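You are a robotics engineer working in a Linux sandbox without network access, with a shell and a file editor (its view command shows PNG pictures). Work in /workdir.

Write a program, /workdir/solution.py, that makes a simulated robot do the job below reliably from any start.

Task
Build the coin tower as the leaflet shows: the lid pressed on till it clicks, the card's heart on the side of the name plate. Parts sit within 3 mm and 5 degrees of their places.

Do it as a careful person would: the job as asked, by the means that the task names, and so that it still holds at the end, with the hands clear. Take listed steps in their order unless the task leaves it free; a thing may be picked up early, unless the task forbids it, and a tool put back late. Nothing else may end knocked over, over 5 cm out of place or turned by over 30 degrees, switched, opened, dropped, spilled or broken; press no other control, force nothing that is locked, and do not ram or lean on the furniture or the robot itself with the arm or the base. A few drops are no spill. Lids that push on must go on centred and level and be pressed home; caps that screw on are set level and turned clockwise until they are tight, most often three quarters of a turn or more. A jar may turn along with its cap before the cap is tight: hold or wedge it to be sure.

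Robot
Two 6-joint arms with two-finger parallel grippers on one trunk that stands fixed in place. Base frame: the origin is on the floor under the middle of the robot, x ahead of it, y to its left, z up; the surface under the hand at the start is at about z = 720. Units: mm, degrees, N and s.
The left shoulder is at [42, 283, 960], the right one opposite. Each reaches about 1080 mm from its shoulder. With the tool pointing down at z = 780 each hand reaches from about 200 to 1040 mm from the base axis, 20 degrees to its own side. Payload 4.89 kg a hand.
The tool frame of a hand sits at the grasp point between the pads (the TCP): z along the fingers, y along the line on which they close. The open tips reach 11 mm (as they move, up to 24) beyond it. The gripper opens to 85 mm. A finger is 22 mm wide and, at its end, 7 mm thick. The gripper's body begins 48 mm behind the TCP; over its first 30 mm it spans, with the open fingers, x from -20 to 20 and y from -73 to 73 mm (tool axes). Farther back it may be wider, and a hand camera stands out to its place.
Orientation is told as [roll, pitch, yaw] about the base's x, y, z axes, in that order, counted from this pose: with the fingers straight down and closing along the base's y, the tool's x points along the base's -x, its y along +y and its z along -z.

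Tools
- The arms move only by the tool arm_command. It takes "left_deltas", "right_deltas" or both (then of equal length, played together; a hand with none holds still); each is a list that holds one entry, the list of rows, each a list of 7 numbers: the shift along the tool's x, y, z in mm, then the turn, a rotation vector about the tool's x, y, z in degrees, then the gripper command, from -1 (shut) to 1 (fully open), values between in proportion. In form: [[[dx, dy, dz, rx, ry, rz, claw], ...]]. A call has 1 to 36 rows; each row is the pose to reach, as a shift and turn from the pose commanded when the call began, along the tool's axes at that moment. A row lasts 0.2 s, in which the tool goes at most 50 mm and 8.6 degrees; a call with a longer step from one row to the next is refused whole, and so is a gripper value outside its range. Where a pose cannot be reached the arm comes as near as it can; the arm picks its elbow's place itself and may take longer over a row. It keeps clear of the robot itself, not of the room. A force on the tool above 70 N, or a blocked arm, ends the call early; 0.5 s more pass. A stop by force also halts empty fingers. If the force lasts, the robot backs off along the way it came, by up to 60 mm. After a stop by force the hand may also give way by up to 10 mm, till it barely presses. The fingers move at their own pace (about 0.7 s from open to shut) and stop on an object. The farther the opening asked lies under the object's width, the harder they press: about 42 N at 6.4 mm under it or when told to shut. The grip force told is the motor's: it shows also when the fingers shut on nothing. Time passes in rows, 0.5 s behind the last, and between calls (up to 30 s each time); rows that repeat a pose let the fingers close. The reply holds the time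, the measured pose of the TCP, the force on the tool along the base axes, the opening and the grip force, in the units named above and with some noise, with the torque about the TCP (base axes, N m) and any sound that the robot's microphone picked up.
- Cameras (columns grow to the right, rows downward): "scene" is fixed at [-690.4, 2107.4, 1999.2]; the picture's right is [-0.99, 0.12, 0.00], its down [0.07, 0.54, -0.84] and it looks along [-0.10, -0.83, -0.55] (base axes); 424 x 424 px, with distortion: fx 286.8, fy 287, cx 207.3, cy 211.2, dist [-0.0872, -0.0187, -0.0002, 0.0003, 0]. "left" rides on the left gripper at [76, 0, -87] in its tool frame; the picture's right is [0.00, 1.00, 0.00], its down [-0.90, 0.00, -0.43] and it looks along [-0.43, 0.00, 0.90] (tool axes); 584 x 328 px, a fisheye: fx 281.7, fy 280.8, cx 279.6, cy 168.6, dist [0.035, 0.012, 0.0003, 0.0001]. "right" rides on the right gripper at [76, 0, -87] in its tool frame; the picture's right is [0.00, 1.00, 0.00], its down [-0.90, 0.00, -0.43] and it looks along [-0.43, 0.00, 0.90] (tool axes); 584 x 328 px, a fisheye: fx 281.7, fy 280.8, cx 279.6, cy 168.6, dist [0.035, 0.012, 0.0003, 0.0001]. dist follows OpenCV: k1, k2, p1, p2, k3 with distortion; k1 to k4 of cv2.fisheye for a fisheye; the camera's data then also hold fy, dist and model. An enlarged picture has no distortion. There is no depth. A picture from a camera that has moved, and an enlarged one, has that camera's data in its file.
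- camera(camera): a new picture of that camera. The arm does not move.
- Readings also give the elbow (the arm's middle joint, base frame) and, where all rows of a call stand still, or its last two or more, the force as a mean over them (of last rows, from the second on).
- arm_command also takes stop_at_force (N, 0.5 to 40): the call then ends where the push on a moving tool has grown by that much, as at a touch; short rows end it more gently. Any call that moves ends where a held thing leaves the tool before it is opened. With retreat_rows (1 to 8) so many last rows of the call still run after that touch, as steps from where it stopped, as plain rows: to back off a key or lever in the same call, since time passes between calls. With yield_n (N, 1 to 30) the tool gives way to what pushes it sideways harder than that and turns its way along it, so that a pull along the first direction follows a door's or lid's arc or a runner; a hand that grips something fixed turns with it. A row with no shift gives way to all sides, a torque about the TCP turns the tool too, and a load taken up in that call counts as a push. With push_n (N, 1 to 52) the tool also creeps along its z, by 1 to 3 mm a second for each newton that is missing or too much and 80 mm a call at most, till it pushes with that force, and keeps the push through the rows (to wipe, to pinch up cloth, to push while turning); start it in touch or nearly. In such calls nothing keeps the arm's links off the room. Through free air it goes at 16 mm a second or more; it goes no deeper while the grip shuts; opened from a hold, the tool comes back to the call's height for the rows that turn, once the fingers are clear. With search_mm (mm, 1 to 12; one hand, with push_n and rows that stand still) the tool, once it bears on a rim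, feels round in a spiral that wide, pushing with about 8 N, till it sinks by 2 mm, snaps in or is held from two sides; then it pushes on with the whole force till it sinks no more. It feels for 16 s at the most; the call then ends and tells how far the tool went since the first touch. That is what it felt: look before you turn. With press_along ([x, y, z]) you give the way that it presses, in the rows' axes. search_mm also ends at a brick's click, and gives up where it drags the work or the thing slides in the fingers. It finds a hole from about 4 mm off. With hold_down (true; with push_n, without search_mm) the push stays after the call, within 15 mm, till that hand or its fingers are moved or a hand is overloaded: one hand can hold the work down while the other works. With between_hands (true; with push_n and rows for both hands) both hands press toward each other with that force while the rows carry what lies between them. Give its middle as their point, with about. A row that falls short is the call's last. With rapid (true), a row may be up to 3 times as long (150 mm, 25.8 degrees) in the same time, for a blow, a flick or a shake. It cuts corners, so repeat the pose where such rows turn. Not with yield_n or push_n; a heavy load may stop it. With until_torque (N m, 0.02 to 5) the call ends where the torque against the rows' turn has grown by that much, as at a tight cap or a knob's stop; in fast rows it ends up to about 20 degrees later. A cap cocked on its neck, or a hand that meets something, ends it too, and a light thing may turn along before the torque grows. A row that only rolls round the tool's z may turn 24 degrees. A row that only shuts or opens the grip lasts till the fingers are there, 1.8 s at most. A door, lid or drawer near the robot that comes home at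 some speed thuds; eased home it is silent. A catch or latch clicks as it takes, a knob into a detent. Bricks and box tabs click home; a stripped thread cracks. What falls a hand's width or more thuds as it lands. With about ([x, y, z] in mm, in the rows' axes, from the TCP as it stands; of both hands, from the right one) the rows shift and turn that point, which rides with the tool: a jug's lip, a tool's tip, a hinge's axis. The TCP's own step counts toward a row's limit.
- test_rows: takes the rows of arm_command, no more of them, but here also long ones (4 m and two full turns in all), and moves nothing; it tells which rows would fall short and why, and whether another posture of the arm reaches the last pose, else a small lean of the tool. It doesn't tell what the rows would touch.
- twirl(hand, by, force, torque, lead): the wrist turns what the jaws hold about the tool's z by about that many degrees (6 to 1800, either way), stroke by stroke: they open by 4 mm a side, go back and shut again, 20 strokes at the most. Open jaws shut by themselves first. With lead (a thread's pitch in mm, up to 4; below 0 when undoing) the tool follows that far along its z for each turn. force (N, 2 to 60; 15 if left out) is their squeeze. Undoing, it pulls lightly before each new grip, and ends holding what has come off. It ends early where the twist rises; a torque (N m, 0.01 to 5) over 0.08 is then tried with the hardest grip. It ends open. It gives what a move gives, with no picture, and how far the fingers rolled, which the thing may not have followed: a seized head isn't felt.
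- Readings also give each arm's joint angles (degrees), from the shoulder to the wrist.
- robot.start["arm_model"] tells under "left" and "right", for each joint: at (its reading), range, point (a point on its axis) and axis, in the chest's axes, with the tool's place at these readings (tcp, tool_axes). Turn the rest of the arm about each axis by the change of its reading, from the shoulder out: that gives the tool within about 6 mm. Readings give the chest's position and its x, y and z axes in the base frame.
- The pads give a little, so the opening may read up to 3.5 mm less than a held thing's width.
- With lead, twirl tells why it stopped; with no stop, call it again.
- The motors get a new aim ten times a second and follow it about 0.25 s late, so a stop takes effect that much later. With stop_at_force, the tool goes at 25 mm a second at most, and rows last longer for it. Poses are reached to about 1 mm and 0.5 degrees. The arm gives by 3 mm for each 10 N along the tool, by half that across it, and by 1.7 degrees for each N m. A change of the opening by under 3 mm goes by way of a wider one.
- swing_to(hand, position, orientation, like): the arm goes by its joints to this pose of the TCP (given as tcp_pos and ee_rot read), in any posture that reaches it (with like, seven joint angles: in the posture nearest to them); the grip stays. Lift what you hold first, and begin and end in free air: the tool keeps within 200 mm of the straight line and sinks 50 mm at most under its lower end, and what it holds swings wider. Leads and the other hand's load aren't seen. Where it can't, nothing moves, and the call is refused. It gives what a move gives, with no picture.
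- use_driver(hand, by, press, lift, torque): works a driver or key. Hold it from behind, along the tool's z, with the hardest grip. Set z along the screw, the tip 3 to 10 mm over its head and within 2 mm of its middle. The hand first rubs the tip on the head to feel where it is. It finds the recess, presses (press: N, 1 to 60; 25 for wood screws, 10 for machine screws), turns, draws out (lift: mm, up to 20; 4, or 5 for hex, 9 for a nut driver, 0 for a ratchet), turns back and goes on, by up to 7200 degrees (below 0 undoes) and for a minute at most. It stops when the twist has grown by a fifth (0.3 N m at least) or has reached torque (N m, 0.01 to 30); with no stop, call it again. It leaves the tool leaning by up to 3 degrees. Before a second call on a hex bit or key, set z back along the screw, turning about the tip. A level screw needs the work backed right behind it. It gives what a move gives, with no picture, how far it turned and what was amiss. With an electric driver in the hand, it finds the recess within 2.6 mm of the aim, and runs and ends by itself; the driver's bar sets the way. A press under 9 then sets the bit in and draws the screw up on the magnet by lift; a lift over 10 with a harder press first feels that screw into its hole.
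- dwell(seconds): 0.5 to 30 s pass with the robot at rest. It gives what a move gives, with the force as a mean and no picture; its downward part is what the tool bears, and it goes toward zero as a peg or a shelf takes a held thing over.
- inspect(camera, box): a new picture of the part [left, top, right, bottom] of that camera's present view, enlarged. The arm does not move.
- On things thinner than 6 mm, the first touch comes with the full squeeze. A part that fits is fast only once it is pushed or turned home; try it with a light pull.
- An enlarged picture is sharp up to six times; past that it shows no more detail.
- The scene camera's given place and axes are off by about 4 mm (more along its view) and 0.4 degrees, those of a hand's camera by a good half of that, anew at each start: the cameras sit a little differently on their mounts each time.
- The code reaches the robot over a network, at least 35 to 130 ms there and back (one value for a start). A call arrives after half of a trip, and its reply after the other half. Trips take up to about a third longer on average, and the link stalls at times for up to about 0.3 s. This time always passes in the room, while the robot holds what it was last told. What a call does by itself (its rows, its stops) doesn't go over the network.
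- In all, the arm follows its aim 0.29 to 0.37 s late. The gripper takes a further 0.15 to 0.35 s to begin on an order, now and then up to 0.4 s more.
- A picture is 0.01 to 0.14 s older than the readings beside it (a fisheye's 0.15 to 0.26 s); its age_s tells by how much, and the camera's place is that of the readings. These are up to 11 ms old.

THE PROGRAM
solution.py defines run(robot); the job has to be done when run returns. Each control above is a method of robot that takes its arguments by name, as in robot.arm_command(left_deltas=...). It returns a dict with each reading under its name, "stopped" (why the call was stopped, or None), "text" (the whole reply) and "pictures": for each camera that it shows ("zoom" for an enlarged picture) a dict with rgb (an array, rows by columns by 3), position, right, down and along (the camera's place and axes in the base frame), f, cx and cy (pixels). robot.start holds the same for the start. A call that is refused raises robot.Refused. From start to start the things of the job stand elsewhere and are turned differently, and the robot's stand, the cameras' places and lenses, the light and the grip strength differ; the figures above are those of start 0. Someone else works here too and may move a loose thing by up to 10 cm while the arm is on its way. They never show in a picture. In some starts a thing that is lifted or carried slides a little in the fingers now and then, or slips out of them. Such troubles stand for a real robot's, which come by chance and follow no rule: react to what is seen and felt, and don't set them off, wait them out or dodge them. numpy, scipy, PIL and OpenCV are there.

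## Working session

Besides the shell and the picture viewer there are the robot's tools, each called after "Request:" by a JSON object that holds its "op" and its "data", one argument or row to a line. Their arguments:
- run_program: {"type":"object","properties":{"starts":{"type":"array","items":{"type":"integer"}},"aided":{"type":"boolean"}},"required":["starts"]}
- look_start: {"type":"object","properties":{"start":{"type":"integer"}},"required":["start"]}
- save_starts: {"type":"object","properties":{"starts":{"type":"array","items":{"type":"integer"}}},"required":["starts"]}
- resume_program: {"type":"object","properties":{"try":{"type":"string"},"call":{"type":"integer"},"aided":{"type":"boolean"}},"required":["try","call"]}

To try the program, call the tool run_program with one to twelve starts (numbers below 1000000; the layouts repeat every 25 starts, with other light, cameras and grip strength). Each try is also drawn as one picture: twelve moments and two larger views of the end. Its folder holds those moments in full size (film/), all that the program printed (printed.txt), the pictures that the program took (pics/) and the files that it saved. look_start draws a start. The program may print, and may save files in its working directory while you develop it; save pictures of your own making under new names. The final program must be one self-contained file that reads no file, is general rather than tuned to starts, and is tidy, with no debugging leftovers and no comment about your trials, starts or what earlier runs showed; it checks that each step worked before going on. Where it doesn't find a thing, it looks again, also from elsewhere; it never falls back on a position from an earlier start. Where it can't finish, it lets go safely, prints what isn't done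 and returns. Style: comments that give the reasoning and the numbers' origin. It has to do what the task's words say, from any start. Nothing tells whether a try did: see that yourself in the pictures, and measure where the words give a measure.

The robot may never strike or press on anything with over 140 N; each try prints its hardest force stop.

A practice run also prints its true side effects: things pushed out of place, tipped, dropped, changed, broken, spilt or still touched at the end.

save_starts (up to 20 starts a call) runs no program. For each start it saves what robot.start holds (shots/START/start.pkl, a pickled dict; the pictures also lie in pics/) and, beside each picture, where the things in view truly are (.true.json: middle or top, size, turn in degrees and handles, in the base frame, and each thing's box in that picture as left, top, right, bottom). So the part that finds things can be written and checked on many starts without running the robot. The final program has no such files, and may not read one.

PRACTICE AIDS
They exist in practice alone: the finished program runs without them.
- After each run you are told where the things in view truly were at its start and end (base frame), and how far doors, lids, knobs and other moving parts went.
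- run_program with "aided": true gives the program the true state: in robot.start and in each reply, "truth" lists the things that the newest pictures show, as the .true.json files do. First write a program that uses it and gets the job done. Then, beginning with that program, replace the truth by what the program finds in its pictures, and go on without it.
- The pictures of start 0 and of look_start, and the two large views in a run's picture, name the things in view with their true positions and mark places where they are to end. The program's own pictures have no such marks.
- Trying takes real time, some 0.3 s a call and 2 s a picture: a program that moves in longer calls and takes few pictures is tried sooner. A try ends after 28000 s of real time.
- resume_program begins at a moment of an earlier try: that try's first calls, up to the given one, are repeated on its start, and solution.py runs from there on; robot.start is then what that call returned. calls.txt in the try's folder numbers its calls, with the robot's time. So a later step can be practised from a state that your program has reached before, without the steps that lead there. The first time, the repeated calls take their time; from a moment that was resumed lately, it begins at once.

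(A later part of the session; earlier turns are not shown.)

Request:
{"op": "run_program", "data": {
  "starts": [100,101,102,103,104,105,106,107,108,109,110,111]
}}

```text
start 100: the program ran to its end; ended at 903 s after 304 calls; force stops 0; side effects: none; picture: runs/018_start100/film.png
truly, at the start (base frame, mm): red coin ramp middle [427.0, 30.0, 732.0], turned -168.0 degrees; yellow coin ramp middle [567.0, -296.0, 769.0], turned -13.0 degrees; blue coin ramp middle [669.0, 261.0, 732.0], turned 90.0 degrees; clear case middle [503.0, 166.0, 799.0], turned 88.0 degrees; heart card middle [650.0, -345.0, 782.0], turned -84.0 degrees; slotted lid middle [617.0, -438.0, 735.0], turned 178.0 degrees; coin tower leaflet middle [896.0, -178.0, 853.0], turned -94.0 degrees; grey job board middle [620.0, -110.0, 736.0], turned -90.0 degrees; coin tower base middle [555.0, -110.0, 798.0], turned -90.0 degrees
truly, at the end (base frame, mm): red coin ramp middle [555.0, -38.0, 784.0], turned -90.0 degrees; yellow coin ramp middle [555.0, -82.0, 799.0], turned 89.0 degrees; blue coin ramp middle [555.0, -38.0, 837.0], turned -90.0 degrees; clear case middle [555.0, -60.0, 821.0], turned -90.0 degrees; heart card middle [555.0, -176.0, 804.0], turned -90.0 degrees; slotted lid middle [555.0, -60.0, 892.0], turned 90.0 degrees
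truly, parts that move: brown mailer front wall turns from 90 (shut) to 0 (open) degrees: 0 at the start, 0 to 0 on the way, 0 at the end; brown mailer left lid wing turns from 90 (shut) to 0 (open) degrees: 0 at the start, 0 to 0 on the way, 0 at the end; brown mailer left outer wall turns from 90 (shut) to 0 (open) degrees: -0 at the start, -0 to -0 on the way, -0 at the end; brown mailer left inner wall turns from 90 (shut) to 0 (open) degrees: 0 at the start, 0 to 0 on the way, 0 at the end
1x the case has slid too far in the fingers. The coin tower is built.
red yel blu pass cas lid car cpu 98

start 101: the program ran to its end; ended at 800 s after 270 calls; force stops 0; side effects: none; picture: runs/018_start101/film.png
truly, at the start (base frame, mm): red coin ramp middle [483.0, -15.0, 732.0], turned -156.0 degrees; yellow coin ramp middle [641.0, -277.0, 769.0], turned -50.0 degrees; blue coin ramp middle [590.0, 159.0, 762.0], turned -144.0 degrees; clear case middle [597.0, 396.0, 742.0], turned -170.0 degrees; heart card middle [700.0, -245.0, 782.0], turned -84.0 degrees; slotted lid middle [740.0, -90.0, 741.0], turned -97.0 degrees; coin tower base middle [605.0, -10.0, 798.0], turned -90.0 degrees; grey job board middle [670.0, -10.0, 736.0], turned -90.0 degrees
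truly, at the end (base frame, mm): red coin ramp middle [605.0, 62.0, 784.0], turned -90.0 degrees; yellow coin ramp middle [605.0, 19.0, 799.0], turned 90.0 degrees; blue coin ramp middle [605.0, 62.0, 837.0], turned -90.0 degrees; clear case middle [605.0, 40.0, 821.0], turned -90.0 degrees; heart card middle [603.0, -76.0, 804.0], turned -90.0 degrees; slotted lid middle [605.0, 40.0, 893.0], turned -90.0 degrees
truly, parts that move: brown mailer front wall turns from 90 (shut) to 0 (open) degrees: 0 at the start, 0 to 0 on the way, 0 at the end; brown mailer left outer wall turns from 90 (shut) to 0 (open) degrees: -0 at the start, -0 to -0 on the way, -0 at the end; brown mailer left lid wing turns from 90 (shut) to 0 (open) degrees: 0 at the start, 0 to 0 on the way, 0 at the end; brown mailer left inner wall turns from 90 (shut) to 0 (open) degrees: 0 at the start, 0 to 0 on the way, 0 at the end
The coin tower is built.
red yel blu pass cas[1.9 0.3] lid 13.7 car[0.8 2.5] cpu 84

start 102: the program ran to its end; ended at 722 s after 251 calls; force stops 0; side effects: none; picture: runs/018_start102/film.png
truly, at the start (base frame, mm): red coin ramp middle [626.0, 164.0, 754.0], turned 173.0 degrees; yellow coin ramp middle [811.0, -224.0, 769.0], turned -17.0 degrees; blue coin ramp middle [868.0, 246.0, 762.0], turned -17.0 degrees; clear case middle [790.0, -104.0, 799.0], turned 72.0 degrees; heart card middle [750.0, -245.0, 782.0], turned -84.0 degrees; slotted lid middle [526.0, -148.0, 729.0], turned 105.0 degrees; coin tower base middle [655.0, -10.0, 798.0], turned -90.0 degrees; grey job board middle [720.0, -10.0, 736.0], turned -90.0 degrees
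truly, at the end (base frame, mm): red coin ramp middle [654.0, 62.0, 784.0], turned -90.0 degrees; yellow coin ramp middle [655.0, 18.0, 799.0], turned 90.0 degrees; blue coin ramp middle [655.0, 62.0, 837.0], turned -90.0 degrees; clear case middle [655.0, 40.0, 821.0], turned 90.0 degrees; heart card middle [654.0, -76.0, 804.0], turned -90.0 degrees; slotted lid middle [655.0, 40.0, 892.0], turned -90.0 degrees
truly, parts that move: brown mailer back wall turns from 90 (shut) to 0 (open) degrees: -0 at the start, -0 to -0 on the way, -0 at the end; brown mailer lid turns from 90 (shut) to 0 (open) degrees: -0 at the start, -0 to -0 on the way, -0 at the end; brown mailer front wall turns from 90 (shut) to 0 (open) degrees: 0 at the start, 0 to 0 on the way, 0 at the end; brown mailer tuck flap turns from 90 (shut) to 0 (open) degrees: -0 at the start, -0 to -0 on the way, -0 at the end; brown mailer left lid wing turns from 90 (shut) to 0 (open) degrees: 0 at the start, 0 to 0 on the way, 0 at the end
The coin tower is built.
red yel blu cas[1.7 0.3] lid 12.6 car cpu 77

start 103: the program ran to its end; ended at 847 s after 284 calls; force stops 0; side effects: none; picture: runs/018_start103/film.png
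truly, at the start (base frame, mm): red coin ramp middle [679.0, 254.0, 754.0], turned 81.0 degrees; yellow coin ramp middle [597.0, -197.0, 769.0], turned 94.0 degrees; blue coin ramp middle [721.0, -110.0, 762.0], turned 39.0 degrees; clear case middle [728.0, 382.0, 799.0], turned -53.0 degrees; heart card middle [650.0, -145.0, 782.0], turned -84.0 degrees; slotted lid middle [433.0, -140.0, 736.0], turned -26.0 degrees; coin tower base middle [555.0, 90.0, 798.0], turned -90.0 degrees; grey job board middle [620.0, 90.0, 736.0], turned -90.0 degrees; coin tower leaflet middle [879.0, 79.0, 853.0], turned -94.0 degrees
truly, at the end (base frame, mm): red coin ramp middle [555.0, 162.0, 784.0], turned -89.0 degrees; yellow coin ramp middle [555.0, 118.0, 799.0], turned 90.0 degrees; blue coin ramp middle [555.0, 161.0, 837.0], turned -90.0 degrees; clear case middle [555.0, 139.0, 821.0], turned 90.0 degrees; heart card middle [555.0, 23.0, 804.0], turned -90.0 degrees; slotted lid middle [555.0, 139.0, 893.0], turned -90.0 degrees
1x the blue slipped out of the fingers. The coin tower is built.
red yel blu cas lid 12.2 car cpu 84

start 104: the program ran to its end; ended at 934 s after 306 calls; force stops 0; side effects: none; picture: runs/018_start104/film.png
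truly, at the start (base frame, mm): red coin ramp middle [808.0, 98.0, 754.0], turned -27.0 degrees; yellow coin ramp middle [684.0, -260.0, 769.0], turned 124.0 degrees; blue coin ramp middle [532.0, 200.0, 735.0], turned 87.0 degrees; clear case middle [635.0, 380.0, 742.0], turned -179.0 degrees; heart card middle [750.0, -245.0, 782.0], turned -84.0 degrees; slotted lid middle [761.0, -85.0, 741.0], turned -114.0 degrees; coin tower base middle [655.0, -10.0, 798.0], turned -90.0 degrees; grey job board middle [720.0, -10.0, 736.0], turned -90.0 degrees
truly, at the end (base frame, mm): red coin ramp middle [655.0, 64.0, 784.0], turned -94.0 degrees; yellow coin ramp middle [652.0, 21.0, 799.0], turned 86.0 degrees; blue coin ramp middle [655.0, 64.0, 837.0], turned -94.0 degrees; clear case middle [653.0, 43.0, 821.0], turned 86.0 degrees; heart card middle [646.0, -73.0, 804.0], turned -94.0 degrees; slotted lid middle [653.0, 43.0, 892.0], turned -94.0 degrees
truly, parts that move: brown mailer left outer wall turns from 90 (shut) to 0 (open) degrees: -0 at the start, -0 to -0 on the way, -0 at the end; brown mailer left inner wall turns from 90 (shut) to 0 (open) degrees: 0 at the start, 0 to 0 on the way, 0 at the end
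The coin tower is built.
red yel pass blu pass 6.8 cas lid[1.5 1.6] car cpu 92

start 105: the program ran to its end; ended at 1191 s after 392 calls; force stops 0; side effects: none; picture: runs/018_start105/film.png
truly, at the start (base frame, mm): red coin ramp middle [878.0, 269.0, 754.0], turned 98.0 degrees; yellow coin ramp middle [665.0, -164.0, 769.0], turned -108.0 degrees; blue coin ramp middle [650.0, 355.0, 762.0], turned 65.0 degrees; clear case middle [772.0, 246.0, 799.0], turned -5.0 degrees; heart card middle [800.0, -195.0, 782.0], turned -84.0 degrees; slotted lid middle [840.0, -40.0, 741.0], turned -97.0 degrees; coin tower base middle [705.0, 40.0, 798.0], turned -90.0 degrees; grey job board middle [770.0, 40.0, 736.0], turned -90.0 degrees
truly, at the end (base frame, mm): red coin ramp middle [705.0, 112.0, 784.0], turned -90.0 degrees; yellow coin ramp middle [705.0, 68.0, 799.0], turned 90.0 degrees; blue coin ramp middle [705.0, 112.0, 837.0], turned -90.0 degrees; clear case middle [705.0, 90.0, 821.0], turned 90.0 degrees; heart card middle [705.0, -26.0, 804.0], turned -90.0 degrees; slotted lid middle [706.0, 90.0, 893.0], turned 90.0 degrees
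truly, parts that move: brown mailer left outer wall turns from 90 (shut) to 0 (open) degrees: -0 at the start, -0 to -0 on the way, -0 at the end; brown mailer left inner wall turns from 90 (shut) to 0 (open) degrees: 0 at the start, 0 to 0 on the way, 0 at the end
1x the red had to be put down to be taken anew. 2x the lid slipped out of the fingers. 1x no grip reaches the lid where it lies. The coin tower is built.
red yel blu cas pass lid car cpu 107

start 106: the program ran to its end; ended at 1152 s after 379 calls; force stops 0; side effects: none; picture: runs/018_start106/film.png
truly, at the start (base frame, mm): red coin ramp middle [495.0, 256.0, 735.0], turned 115.0 degrees; yellow coin ramp middle [556.0, -285.0, 769.0], turned -61.0 degrees; blue coin ramp middle [512.0, -24.0, 750.0], turned 22.0 degrees; clear case middle [753.0, 184.0, 799.0], turned -131.0 degrees; heart card middle [700.0, -245.0, 782.0], turned -84.0 degrees; slotted lid middle [769.0, -308.0, 741.0], turned 119.0 degrees; coin tower base middle [605.0, -10.0, 798.0], turned -90.0 degrees; grey job board middle [670.0, -10.0, 736.0], turned -90.0 degrees; coin tower leaflet middle [941.0, 36.0, 853.0], turned -89.0 degrees
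truly, at the end (base frame, mm): red coin ramp middle [605.0, 61.0, 784.0], turned -90.0 degrees; yellow coin ramp middle [605.0, 18.0, 799.0], turned 90.0 degrees; blue coin ramp middle [605.0, 61.0, 837.0], turned -90.0 degrees; clear case middle [605.0, 39.0, 821.0], turned 90.0 degrees; heart card middle [605.0, -77.0, 804.0], turned -90.0 degrees; slotted lid middle [605.0, 39.0, 893.0], turned 90.0 degrees
truly, parts that move: brown mailer front wall turns from 90 (shut) to 0 (open) degrees: 0 at the start, 0 to 0 on the way, 0 at the end; brown mailer lid turns from 90 (shut) to 0 (open) degrees: -0 at the start, -0 to -0 on the way, -0 at the end; brown mailer left inner wall turns from 90 (shut) to 0 (open) degrees: 0 at the start, 0 to 0 on the way, 0 at the end
3x the left camera has nowhere to look from. 1x the red slipped out of the fingers. 1x the yellow slipped out of the fingers. 1x the lid slipped out of the fingers. The coin tower is built.
pass 99.7 red yel blu cas lid 11.7 car cpu 114

start 107: the program ran to its end; ended at 1053 s after 346 calls; force stops 0; side effects: none; picture: runs/018_start107/film.png
truly, at the start (base frame, mm): red coin ramp middle [630.0, 352.0, 732.0], turned 99.0 degrees; yellow coin ramp middle [644.0, -295.0, 769.0], turned -58.0 degrees; blue coin ramp middle [696.0, 356.0, 732.0], turned 118.0 degrees; clear case middle [783.0, 77.0, 799.0], turned -37.0 degrees; heart card middle [750.0, -245.0, 782.0], turned -84.0 degrees; slotted lid middle [776.0, -17.0, 741.0], turned -5.0 degrees; coin tower base middle [655.0, -10.0, 798.0], turned -90.0 degrees; grey job board middle [720.0, -10.0, 736.0], turned -90.0 degrees
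truly, at the end (base frame, mm): red coin ramp middle [655.0, 62.0, 784.0], turned -90.0 degrees; yellow coin ramp middle [655.0, 18.0, 799.0], turned 90.0 degrees; blue coin ramp middle [655.0, 62.0, 837.0], turned -90.0 degrees; clear case middle [655.0, 40.0, 821.0], turned -90.0 degrees; heart card middle [655.0, -76.0, 804.0], turned -90.0 degrees; slotted lid middle [655.0, 40.0, 892.0], turned -91.0 degrees
truly, parts that move: brown mailer front wall turns from 90 (shut) to 0 (open) degrees: 0 at the start, 0 to 0 on the way, 0 at the end; brown mailer left outer wall turns from 90 (shut) to 0 (open) degrees: -0 at the start, -0 to -0 on the way, -0 at the end; brown mailer left lid wing turns from 90 (shut) to 0 (open) degrees: 0 at the start, 0 to 0 on the way, 0 at the end; brown mailer left inner wall turns from 90 (shut) to 0 (open) degrees: 0 at the start, 0 to 0 on the way, 0 at the end
1x the blue has slid too far in the fingers. 1x the blue had to be put down to be taken anew. 1x the card slipped out of the fingers. The coin tower is built.
red yel 15.3 blu cas lid pass car cpu 97

start 108: the program ran to its end; ended at 955 s after 317 calls; force stops 0; side effects: none; picture: runs/018_start108/film.png
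truly, at the start (base frame, mm): red coin ramp middle [586.0, 235.0, 737.0], turned -95.0 degrees; yellow coin ramp middle [657.0, -422.0, 735.0], turned -3.0 degrees; blue coin ramp middle [458.0, 43.0, 750.0], turned 9.0 degrees; clear case middle [715.0, 133.0, 799.0], turned -112.0 degrees; heart card middle [650.0, -295.0, 782.0], turned -84.0 degrees; slotted lid middle [676.0, -113.0, 741.0], turned -52.0 degrees; grey job board middle [620.0, -60.0, 736.0], turned -90.0 degrees; coin tower base middle [555.0, -60.0, 798.0], turned -90.0 degrees; coin tower leaflet middle [893.0, -63.0, 853.0], turned -97.0 degrees
truly, at the end (base frame, mm): red coin ramp middle [555.0, 12.0, 784.0], turned -90.0 degrees; yellow coin ramp middle [555.0, -32.0, 799.0], turned 90.0 degrees; blue coin ramp middle [555.0, 12.0, 837.0], turned -90.0 degrees; clear case middle [556.0, -10.0, 821.0], turned 90.0 degrees; heart card middle [555.0, -127.0, 804.0], turned -90.0 degrees; slotted lid middle [556.0, -10.0, 892.0], turned -90.0 degrees
truly, parts that move: brown mailer back wall turns from 90 (shut) to 0 (open) degrees: -0 at the start, -0 to -0 on the way, -0 at the end; brown mailer lid turns from 90 (shut) to 0 (open) degrees: -0 at the start, -0 to -0 on the way, -0 at the end; brown mailer tuck flap turns from 90 (shut) to 0 (open) degrees: -0 at the start, -0 to -0 on the way, -0 at the end; brown mailer left lid wing turns from 90 (shut) to 0 (open) degrees: 0 at the start, 0 to 0 on the way, 0 at the end; brown mailer left outer wall turns from 90 (shut) to 0 (open) degrees: -0 at the start, -0 to -0 on the way, -0 at the end; brown mailer left inner wall turns from 90 (shut) to 0 (open) degrees: 0 at the start, 0 to 0 on the way, 0 at the end
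1x the yellow slipped out of the fingers. The coin tower is built.
red pass pass yel blu cas lid car cpu 92

start 109: the program ran to its end; ended at 2866 s after 890 calls; force stops 0; side effects: none; picture: runs/018_start109/film.png
truly, at the start (base frame, mm): red coin ramp middle [501.0, 17.0, 742.0], turned -65.0 degrees; yellow coin ramp middle [497.0, -329.0, 735.0], turned -62.0 degrees; blue coin ramp middle [722.0, 130.0, 762.0], turned -55.0 degrees; clear case middle [535.0, 337.0, 742.0], turned -169.0 degrees; heart card middle [700.0, -295.0, 782.0], turned -84.0 degrees; slotted lid middle [732.0, -54.0, 741.0], turned 143.0 degrees; coin tower base middle [605.0, -60.0, 798.0], turned -90.0 degrees; grey job board middle [670.0, -60.0, 736.0], turned -90.0 degrees
truly, at the end (base frame, mm): red coin ramp middle [569.0, 5.0, 784.0], turned -83.0 degrees; yellow coin ramp middle [574.0, -39.0, 799.0], turned 96.0 degrees; blue coin ramp middle [569.0, 5.0, 837.0], turned -83.0 degrees; clear case middle [571.0, -17.0, 821.0], turned 97.0 degrees; heart card middle [700.0, -295.0, 782.0], turned -84.0 degrees; slotted lid middle [571.0, -17.0, 891.0], turned 97.0 degrees
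truly, parts that move: brown mailer left outer wall turns from 90 (shut) to 0 (open) degrees: -0 at the start, -0 to -0 on the way, -0 at the end; brown mailer left inner wall turns from 90 (shut) to 0 (open) degrees: 0 at the start, 0 to 0 on the way, 0 at the end
3x the case does not go in. 10x the lid did not click. Not done: lid, card not fitted.
red pass yel blu pass pass 6.8 7.4 7.0 6.7 6.8 6.8 6.6 6.6 7.2 6.7 7.0 6.9 6.8 7.4 7.0 11.1 6.7 19.3 7.0 cas cpu 296

start 110: the program ran to its end; ended at 1244 s after 396 calls; force stops 0; side effects: none; picture: runs/018_start110/film.png
truly, at the start (base frame, mm): red coin ramp middle [737.0, -28.0, 754.0], turned -84.0 degrees; yellow coin ramp middle [470.0, -296.0, 757.0], turned -68.0 degrees; blue coin ramp middle [418.0, 121.0, 735.0], turned 115.0 degrees; clear case middle [636.0, 240.0, 799.0], turned -131.0 degrees; heart card middle [650.0, -295.0, 782.0], turned -84.0 degrees; slotted lid middle [457.0, -68.0, 732.0], turned 92.0 degrees; coin tower base middle [555.0, -60.0, 798.0], turned -90.0 degrees; grey job board middle [620.0, -60.0, 736.0], turned -90.0 degrees
truly, at the end (base frame, mm): red coin ramp middle [555.0, 12.0, 784.0], turned -89.0 degrees; yellow coin ramp middle [555.0, -32.0, 799.0], turned 90.0 degrees; blue coin ramp middle [556.0, 12.0, 837.0], turned -90.0 degrees; clear case middle [555.0, -10.0, 821.0], turned -90.0 degrees; heart card middle [555.0, -127.0, 804.0], turned -90.0 degrees; slotted lid middle [555.0, -10.0, 893.0], turned 90.0 degrees
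truly, parts that move: brown mailer left back ear turns from 90 (shut) to 0 (open) degrees: 0 at the start, 0 to 0 on the way, 0 at the end; brown mailer left lid wing turns from 90 (shut) to 0 (open) degrees: 0 at the start, 0 to 0 on the way, 0 at the end; brown mailer left outer wall turns from 90 (shut) to 0 (open) degrees: -0 at the start, -0 to -0 on the way, -0 at the end
1x the red slipped out of the fingers. 2x the lid slipped out of the fingers. The coin tower is built.
pass red yel pass blu cas pass lid car cpu 110

start 111: the program ran to its end; ended at 732 s after 251 calls; force stops 0; side effects: none; picture: runs/018_start111/film.png
truly, at the start (base frame, mm): red coin ramp middle [485.0, 251.0, 754.0], turned 78.0 degrees; yellow coin ramp middle [567.0, -320.0, 757.0], turned 114.0 degrees; blue coin ramp middle [703.0, 25.0, 762.0], turned 4.0 degrees; clear case middle [639.0, 194.0, 799.0], turned 147.0 degrees; heart card middle [650.0, -245.0, 782.0], turned -84.0 degrees; slotted lid middle [425.0, -59.0, 732.0], turned 50.0 degrees; coin tower base middle [555.0, -10.0, 798.0], turned -90.0 degrees; grey job board middle [620.0, -10.0, 736.0], turned -90.0 degrees; coin tower leaflet middle [907.0, 50.0, 853.0], turned -93.0 degrees
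truly, at the end (base frame, mm): red coin ramp middle [556.0, 61.0, 784.0], turned -90.0 degrees; yellow coin ramp middle [556.0, 18.0, 799.0], turned 90.0 degrees; blue coin ramp middle [556.0, 61.0, 837.0], turned -90.0 degrees; clear case middle [555.0, 39.0, 821.0], turned -90.0 degrees; heart card middle [555.0, -76.0, 804.0], turned -90.0 degrees; slotted lid middle [556.0, 39.0, 893.0], turned -90.0 degrees
truly, parts that move: brown mailer left outer wall turns from 90 (shut) to 0 (open) degrees: -0 at the start, -0 to -0 on the way, -0 at the end
The coin tower is built.
red 69.8 yel blu cas lid car cpu 77
```

```bash
cd /workdir; awk '/DONE blue/{f=1} f' runs/018_start109/log.txt | cut -c1-190 | head -90
```

```text
464 DONE blue
472 #53 take_stock:fit base v61-62 0.79  d [0.3 -0.2 0.3][-0.3 -0.2 -0.1] 0s
472 #54 take_stock:fit case v61-62 0.69  d [0.1 0.5 -0.6][-0.1 -0.1 0.5] 0s
472 #55 take_stock:fit lid v61-62 0.73  d [-0.1 -0.3 0.1][0.0 0.2 -0.1] 0s
472 #56 take_stock:fit card v61-62 0.72  d [9.1 -6.1 -2.0][-3.7 -5.2 -0.4] 0s
480 #57 locate:find case v63-64 0.81 [547.7 271.6 741.7][11.5 -121.6 -121.6] d [0.3 -0.7 -0.1][0.1 0.2 -179.9] 2s
480    collar [42.0 0.9]
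480 PLAN case left w3 [55.5 9.1 -8.1][35.2 -35.2 84.9] -
486   grasp:set_fingers l  w23.0 F[-0.0 -0.1 0.0] 
488 #58 grasp:fit case v63-65 0.83  d [-0.0 0.1 0.1][-0.0 0.0 0.0] 0s
488 #59 confirmed case [65] 0.97
492   grasp:feel l  w23.0 F[-0.4 -0.9 -0.4] 
494   grasp:set_fingers l  w3.1 F[-0.1 -0.1 0.3] 
497   lift_clear:feel l  w2.9 F[0.6 0.3 -0.8] 
497 PASS [500.0 262.4 843.4][67.5 0.0 0.0] w44 [0.0 0.0 120.0][0.0 180.0 0.0] P
536 #60 measure_held:best_fit case v66-68 0.77  d [-0.5 0.9 -1.0][0.1 0.1 0.1] 3s
536    collar [17.6 21.5]
536 PASS [516.9 221.9 807.7][-16.6 -30.2 158.9] w44 [-36.3 0.0 119.8][0.0 165.0 0.0] P
578 #61 measure_held:best_fit case v69-71 0.53  d [1.5 0.3 0.5][1.5 -0.6 -0.0] 3s
578    collar [26.5 18.4]
584   grasp:set_fingers r  w64.2 F[0.1 0.0 0.1] 
586 #62 grasp:fit case v69-72 0.57  d [0.3 -0.3 -0.3][-1.1 0.0 -0.6] 0s
586 #63 confirmed case [72] 0.75
590   grasp:feel r  w64.2 F[0.3 -1.0 0.5] 
592   grasp:set_fingers r  w44.3 F[-0.2 -0.2 0.0] 
594   let_go:set_fingers l  w22.8 F[-0.0 -0.1 -0.2] 
597   back_off:feel l  w22.8 F[-0.8 -1.1 0.3] 
603   park:set_fingers l  w85.1 F[0.2 0.0 -0.1] 
611 #64 confirmed case [73] 0.67
626 #65 measure_held:best_fit case v74-78 0.59  d [0.2 -0.8 -1.8][-0.5 0.2 0.2] 3s
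626    collar [63.6 60.1]
626 #66 measure_tower:best_fit base v74-78 0.66  d [-0.1 0.2 0.9][-0.0 -0.0 -0.1] 0s
635   insert:feel r rel[0.4 -0.4 123.4][-0.0 0.1 -0.0] w44.0 F[0.1 0.4 -1.7] 
652 #67 measure_held:best_fit case v79-83 0.62  d [-0.1 0.0 -0.5][-0.0 0.1 -0.1] 4s
652    collar [48.8 17.6]
652 #68 measure_tower:best_fit base v79-83 0.67  d [0.3 -0.1 -0.3][-0.0 0.0 0.0] 0s
663   lower:feel r rel[-1.0 -0.3 70.1][-0.1 0.2 -0.2] w44.0 F[0.6 -0.5 -1.7] 
670   lower:feel r rel[0.3 -0.2 17.0][-0.1 -0.2 0.3] w44.0 F[-0.2 -0.3 -0.6] 
672   lower:feel r rel[0.0 -0.1 6.8][0.3 0.0 -0.2] w44.0 F[0.2 0.8 0.9] row 11 (right hand): FORCE
690   insert:search r rel[0.0 0.1 6.7][-0.7 -0.3 -0.4] w44.0 F[1.0 -0.5 6.3] 
692   insert:feel r rel[0.1 2.1 12.2][-0.5 -0.2 -0.4] w44.0 F[2.4 0.7 2.7] 
707 #69 measure_held:best_fit case v84-88 0.53  d [-0.4 0.2 1.2][0.7 0.3 -0.8] 4s
707    collar [22.9 -79.3]
707 #70 measure_tower:best_fit base v84-88 0.62  d [0.5 -2.2 0.1][-0.0 0.0 -0.1] 0s
713   lower:feel r rel[0.8 1.0 7.4][0.4 0.0 -0.7] w44.0 F[3.2 0.9 0.3] row 7 (right hand): FORCE
730   insert:search r rel[0.0 1.4 8.3][0.6 -0.4 2.7] w44.0 F[0.7 -1.4 6.2] 
733   insert:feel r rel[1.9 3.2 14.0][0.9 -0.3 3.4] w44.0 F[0.0 -1.3 3.1] 
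749 #71 measure_held:best_fit case v89-93 0.63  d [-2.1 -0.3 -1.3][-0.5 1.0 -0.2] 3s
749    collar [36.9 -79.5]
749 #72 measure_tower:best_fit base v89-93 0.63  d [1.1 -0.3 -0.1][-0.0 0.0 3.1] 1s
756   lower:feel r rel[0.1 -0.5 7.0][0.1 -0.2 -0.1] w44.0 F[0.9 -0.4 0.1] row 9 (right hand): FORCE
773   insert:search r rel[2.6 3.1 7.3][0.0 -1.0 -0.5] w44.0 F[-0.8 -1.1 6.1] 
776   insert:feel r rel[2.6 4.6 12.5][0.3 -1.0 1.4] w44.0 F[0.0 0.3 -1.1] 
790 #73 measure_held:best_fit case v94-98 0.65  d [-2.9 0.8 -0.5][0.3 1.6 0.7] 4s
790    collar [36.8 -78.0]
790 #74 measure_tower:best_fit base v94-98 0.55  d [0.4 -4.7 0.1][-0.0 0.0 1.7] 1s
797   lower:feel r rel[0.5 -0.6 6.7][0.0 0.0 -0.2] w44.0 F[-0.3 -1.1 1.1] row 8 (right hand): FORCE
805   insert:search r rel[-3.0 0.1 7.4][-0.1 -0.7 0.8] w44.0 F[-1.1 -0.9 6.5] row 36 (right hand): it sank and bears again, or is held from two sides
808   insert:feel r rel[-2.0 0.4 14.9][-0.1 -1.1 0.8] w44.0 F[0.3 0.2 -1.2] 
822 #75 measure_held:best_fit case v99-103 0.63  d [0.8 -0.4 0.3][0.1 -0.4 -0.4] 3s
822    collar [24.3 -76.9]
822 #76 measure_tower:best_fit base v99-103 0.54  d [1.7 0.4 -0.0][-0.0 0.0 0.6] 1s
829   lower:feel r rel[-0.3 -0.3 6.8][0.1 0.0 -0.4] w44.0 F[0.2 0.9 1.4] row 9 (right hand): FORCE
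846   insert:search r rel[-2.3 1.4 7.2][0.2 -0.6 -1.2] w44.0 F[0.2 -0.3 6.3] 
849   insert:feel r rel[-2.9 1.1 11.5][0.3 -0.7 -1.1] w44.0 F[-1.5 0.9 2.2] 
849 SETBACK the case does not go in insert < install
855   lift_clear:feel r  w44.0 F[-0.2 0.8 -1.6] 
861 #77 confirmed case [104] 0.75
865   insert:feel r rel[-0.1 -1.2 123.4][-0.3 0.0 -0.2] w44.0 F[-0.4 -0.2 -1.5] 
879 #78 measure_held:best_fit case v105-109 0.60  d [-0.4 0.3 -0.3][-0.1 0.1 0.2] 4s
879    collar [44.1 9.6]
879 #79 measure_tower:best_fit base v105-109 0.67  d [2.2 -2.0 -0.1][-0.0 0.0 -0.1] 0s
890   lower:feel r rel[-0.4 1.0 69.3][0.2 0.3 0.2] w44.0 F[0.1 -0.1 -1.2] 
897   lower:feel r rel[0.5 -0.1 18.8][0.1 -0.1 0.1] w44.0 F[0.0 1.3 -1.8] 
899   lower:feel r rel[-0.3 -0.1 6.8][-0.1 -0.0 -0.0] w44.0 F[-0.5 0.4 0.4] row 11 (right hand): FORCE
906   insert:search r rel[-1.4 -0.1 7.9][-0.8 -1.0 -0.3] w44.0 F[-0.9 0.0 6.3] row 31 (right hand): it sank and bears again, or is held from two sides
908   insert:feel r rel[-1.5 -1.1 15.1][-0.8 -0.9 -0.4] w44.0 F[-0.1 0.3 -0.5] 
923 #80 measure_held:best_fit case v110-114 0.64  d [-0.1 -0.2 0.1][0.0 -0.0 0.3] 3s
923    collar [32.0 -76.6]
923 #81 measure_tower:best_fit base v110-114 0.53  d [0.7 -0.3 0.1][-0.0 0.0 0.4] 1s
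930   lower:feel r rel[0.1 -0.8 6.6][0.0 -0.0 -0.1] w44.0 F[1.1 0.0 0.2] row 9 (right hand): FORCE
947   insert:search r rel[-0.4 -0.9 6.5][0.4 0.1 0.1] w44.0 F[0.6 0.4 6.5] 
950   insert:feel r rel[-0.9 -0.6 11.5][0.3 0.1 1.0] w44.0 F[-1.6 0.4 1.5] 
965 #82 measure_held:best_fit case v115-119 0.61  d [-0.2 -0.3 0.0][-0.2 0.1 -0.4] 3s
965    collar [35.2 -79.8]
965 #83 measure_tower:best_fit base v115-119 0.61  d [0.3 0.8 -0.1][-0.0 0.0 0.5] 0s
970   lower:feel r rel[-0.0 -0.7 6.6][-0.3 0.1 -0.0] w44.0 F[0.1 -0.3 1.1] row 7 (right hand): FORCE
988   insert:search r rel[-1.9 0.2 6.6][-0.7 0.1 0.6] w44.0 F[0.4 -1.1 6.5] 
990   insert:feel r rel[-0.9 1.9 12.1][-0.5 0.0 1.3] w44.0 F[0.8 -1.2 2.6] 
1004 #84 measure_held:best_fit case v120-124 0.65  d [-0.1 0.2 0.2][0.1 0.1 -0.1] 4s
```

```bash
cd /workdir; awk '/DONE case/{f=1} f' runs/018_start109/log.txt | cut -c1-190 | head -50; grep -B22 'DONE case' runs/018_start109/log.txt | cut -c1-190
```

```text
1604 DONE case
1612 #117 take_stock:fit base v190-191 0.78  d [0.2 -0.1 0.3][-0.4 -0.1 -0.1] 0s
1612 #118 take_stock:fit lid v190-191 0.76  d [0.4 -0.7 0.1][0.1 0.1 0.0] 0s
1612 #119 take_stock:fit card v190-191 0.73  d [5.0 -4.0 0.7][-2.2 -2.5 -0.4] 0s
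1623 #120 locate:find lid v192-193 0.80 [731.2 -53.5 731.9][0.1 0.0 142.7] d [0.8 -0.3 0.4][-1.1 0.2 0.0] 1s
1623 PLAN lid right w48 [0.0 0.0 34.3][0.0 180.0 0.0] P
1627   grasp:set_fingers r  w68.3 F[-0.0 0.0 -0.1] 
1630 #121 grasp:fit lid v192-194 0.79  d [-0.0 0.1 -0.0][-0.2 0.0 -0.0] 0s
1630 #122 confirmed lid [194] 0.93
1634   grasp:feel r  w68.3 F[0.1 0.3 -0.5] 
1636   grasp:set_fingers r  w47.9 F[-0.2 -0.0 -0.1] 
1639   lift_clear:feel r  w47.9 F[-0.5 -0.4 -0.5] 
1665 #123 confirmed lid [195] 0.92
1668   insert:feel r rel[-0.1 0.7 17.0][0.2 0.2 0.1] w47.9 F[-1.1 0.4 -0.2] 
1683 #124 measure_held:best_fit lid v196-200 0.82  d [0.2 0.2 -0.6][-0.1 -0.0 -0.2] 4s
1683 #125 measure_tower:best_fit case v196-200 0.69  d [0.1 0.4 8.2][0.0 -0.0 -0.5] 0s
1683    collar [50.2 -50.8]
1690   insert:feel r rel[-0.0 -0.5 15.3][0.0 0.2 0.0] w47.9 F[-0.2 -0.1 -0.2] 
1706 #126 measure_held:best_fit lid v201-205 0.77  d [-0.1 -0.3 0.4][0.1 0.0 0.2] 4s
1706 #127 measure_tower:best_fit case v201-205 0.70  d [0.1 -0.5 0.4][-0.0 -0.0 -0.1] 0s
1706    collar [3.6 -41.9]
1714   lower:feel r rel[-0.8 0.2 -3.3][0.1 0.1 -0.1] w47.9 F[-0.7 -0.7 2.5] 
1716   let_go:set_fingers r  w68.2 F[0.0 -0.1 0.0] 
1720   back_off:feel r  w68.2 F[0.0 0.8 -0.4] 
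1722   press_lid:set_fingers r  w0.4 F[0.1 -0.2 -0.1] 
1727   press_lid:feel r  w0.4 F[-0.5 0.0 -0.2] 
1729 SETBACK the lid did not click press_lid < install
1745   park:set_fingers r  w85.1 F[0.1 0.0 -0.1] 
1745 #128 take_stock:fit base v206-207 0.72  d [-0.2 0.6 -8.2][-0.3 -0.1 0.5] 0s
1745 #129 take_stock:fit card v206-207 0.70  d [8.1 -5.2 -1.7][-3.2 -5.2 -0.2] 0s
1759 #130 search:find lid v208-211 0.79 [570.5 -15.3 881.8][-0.4 0.2 -83.8] d [-1.4 0.1 -7.5][-0.4 -0.3 -0.2] 2s
1770 #131 locate:find lid v212-213 0.80 [570.3 -16.0 881.6][0.2 0.3 -83.5] d [0.7 -0.3 -0.2][0.3 0.5 0.3] 1s
1770 PLAN lid right w48 [0.0 0.0 25.3][0.0 180.0 0.0] P
1775   grasp:set_fingers r  w68.0 F[0.0 0.1 0.0] 
1786 #132 grasp:fit lid v212-214 0.77  d [0.2 0.1 0.1][0.2 -0.0 0.2] 0s
1786 #133 confirmed lid [214] 0.94
1790   grasp:feel r  w68.0 F[-0.2 0.3 0.7] 
1792   grasp:set_fingers r  w47.9 F[-0.2 0.1 0.1] 
1794   lift_clear:feel r  w47.9 F[0.1 -1.0 -0.6] 
1810 #134 confirmed lid [215] 0.92
1813   insert:feel r rel[0.2 -0.9 17.3][-0.0 0.1 0.1] w47.9 F[0.0 0.6 -0.3] 
1830 #135 measure_held:best_fit lid v216-220 0.74  d [0.3 0.2 -0.2][0.0 -0.3 -0.2] 4s
1830 #136 measure_tower:best_fit case v216-220 0.70  d [0.4 0.3 -0.5][-0.0 -0.0 0.1] 0s
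1830    collar [32.4 -39.9]
1838   lower:feel r rel[-0.0 -0.4 -5.1][0.0 -0.2 -0.2] w47.9 F[0.1 -0.3 -0.5] 
1841   let_go:set_fingers r  w68.9 F[0.1 0.1 -0.3] 
1844   back_off:feel r  w68.9 F[-0.5 -1.1 0.0] 
1847   press_lid:set_fingers r  w0.0 F[-0.0 -0.0 0.2] 
1852   press_lid:feel r  w0.0 F[-0.3 0.0 0.0] 
1854 SETBACK the lid did not click press_lid < install
1490   lift_clear:feel l  w44.0 F[0.0 -0.4 -1.5] 
1496 #110 confirmed case [175] 0.76
1500   insert:feel l rel[-0.7 -1.6 122.7][-0.1 -0.1 -0.1] w44.0 F[-0.2 -0.4 -1.4] 
1518 #111 measure_held:best_fit case v176-180 0.58  d [-0.3 -0.6 2.4][0.1 -0.3 -0.1] 3s
1518    collar [17.4 30.2]
1518 #112 measure_tower:best_fit base v176-180 0.60  d [-1.5 -3.0 -0.4][-0.0 0.0 1.3] 0s
1528   lower:feel l rel[-0.3 1.1 70.7][0.1 0.1 0.0] w44.0 F[-0.1 -0.2 -1.5] 
1535   lower:feel l rel[0.7 0.6 17.7][0.1 0.1 0.0] w44.0 F[0.8 -0.8 -0.6] 
1537   lower:feel l rel[-0.0 0.3 7.0][0.1 0.0 -0.1] w44.0 F[0.2 0.5 0.3] row 10 (left hand): FORCE
1545   insert:search l rel[0.7 0.2 7.7][0.0 0.7 -0.2] w44.0 F[-0.7 -1.4 6.6] row 36 (left hand): it sank and bears again, or is held from two sides
1547   insert:feel l rel[0.6 0.9 14.2][-0.1 0.7 -0.3] w44.0 F[-0.2 0.3 -1.0] 
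1565 #113 measure_held:best_fit case v181-185 0.54  d [-0.5 0.2 -6.0][-0.3 0.3 0.4] 3s
1565    collar [22.0 -44.1]
1565 #114 measure_tower:best_fit base v181-185 0.57  d [-0.3 0.4 0.3][0.0 0.0 0.1] 1s
1573   lower:feel l rel[-0.5 -0.7 0.6][-0.1 0.3 0.2] w44.0 F[-0.1 0.6 0.8] row 13 (left hand): FORCE
1574   let_go:set_fingers l  w64.1 F[0.0 -0.1 -0.0] 
1578   back_off:feel l  w64.4 F[-0.2 -0.8 0.0] 
1586   park:set_fingers l  w85.0 F[0.1 0.1 0.1] 
1604 #115 measure_tower:best_fit base v186-189 0.65  d [0.2 -0.1 -0.6][-0.0 0.0 -0.1] 0s
1604 #116 in_place:best_fit case v186-189 0.59  d [-0.2 -0.1 -1.8][0.1 0.1 0.4] 0s
1604    collar [22.5 -21.8]
1604 MISFIT case [1.3 0.5] True
1604 DONE case
```

```bash
cd /workdir; python3 dev/rp.py 018_start109 v63,64,66,67,68,74,186,188 470 4; python3 dev/rp.py 018_start109 v63,64,66,67,68,74,186,188 470 4
```

```text
(no output)
```

View /tmp/o.png

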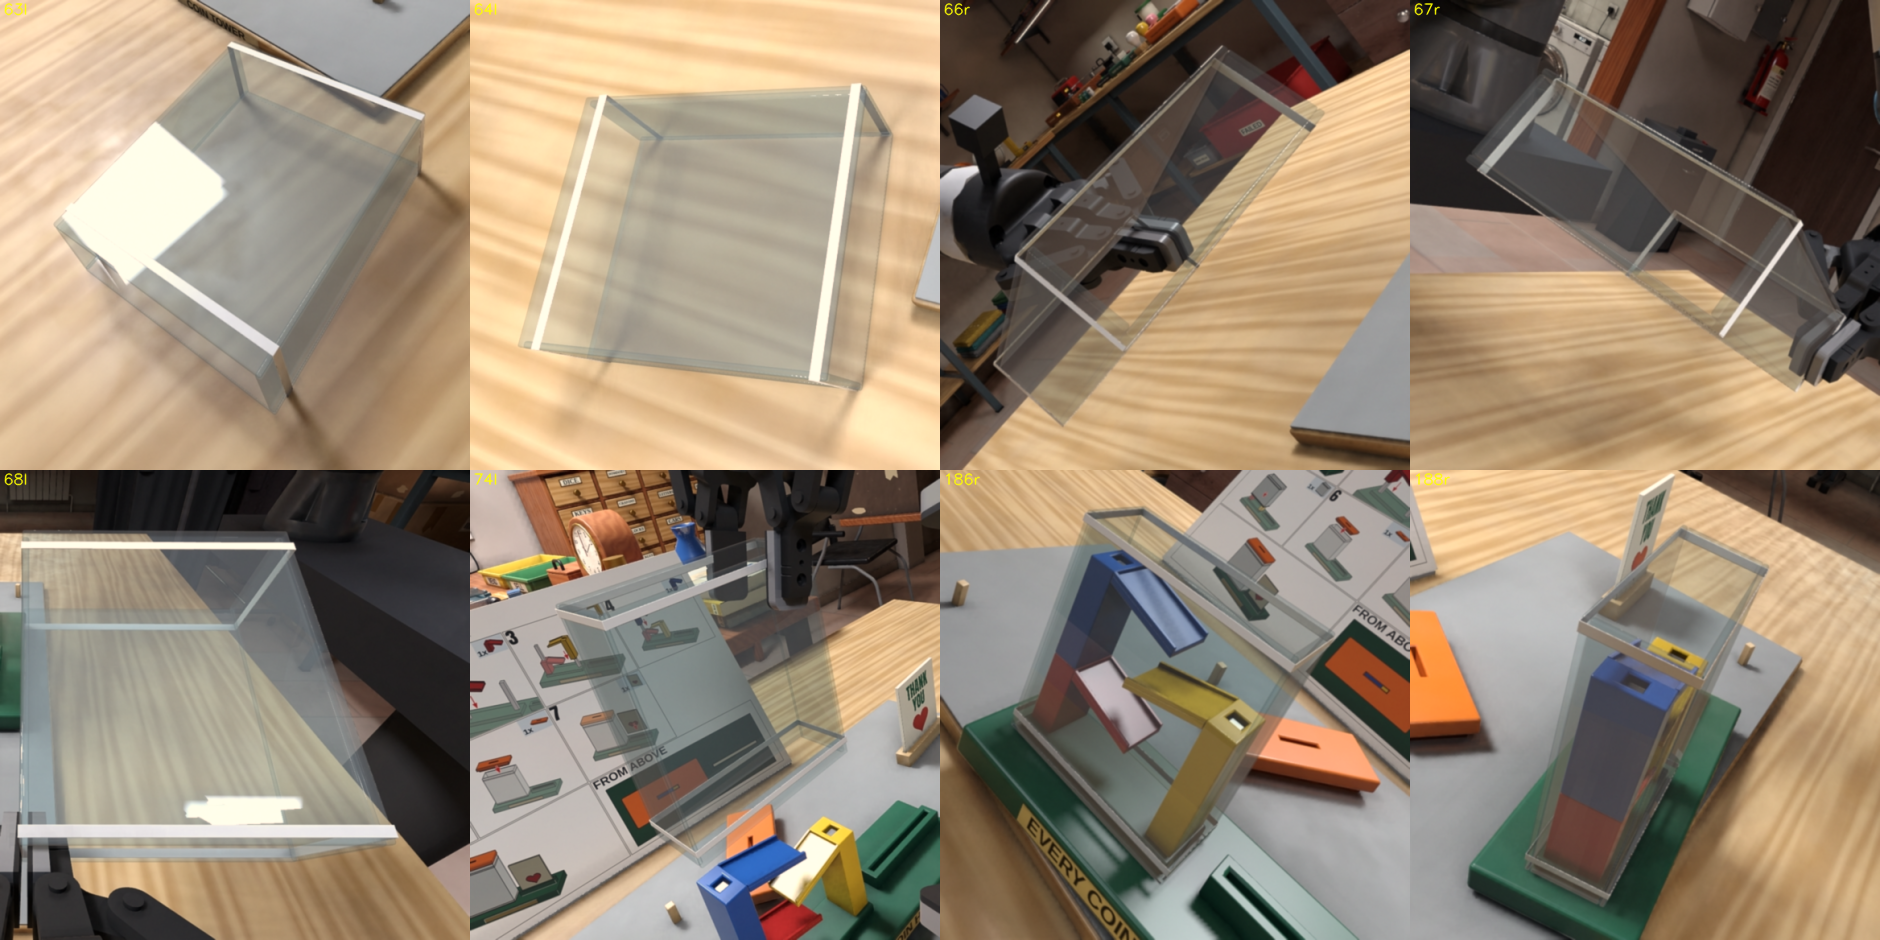

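```bash
cd /workdir; python3 dev/rp.py 018_start109 v64,84,187,197 700 2
```

```text
(no output)
```

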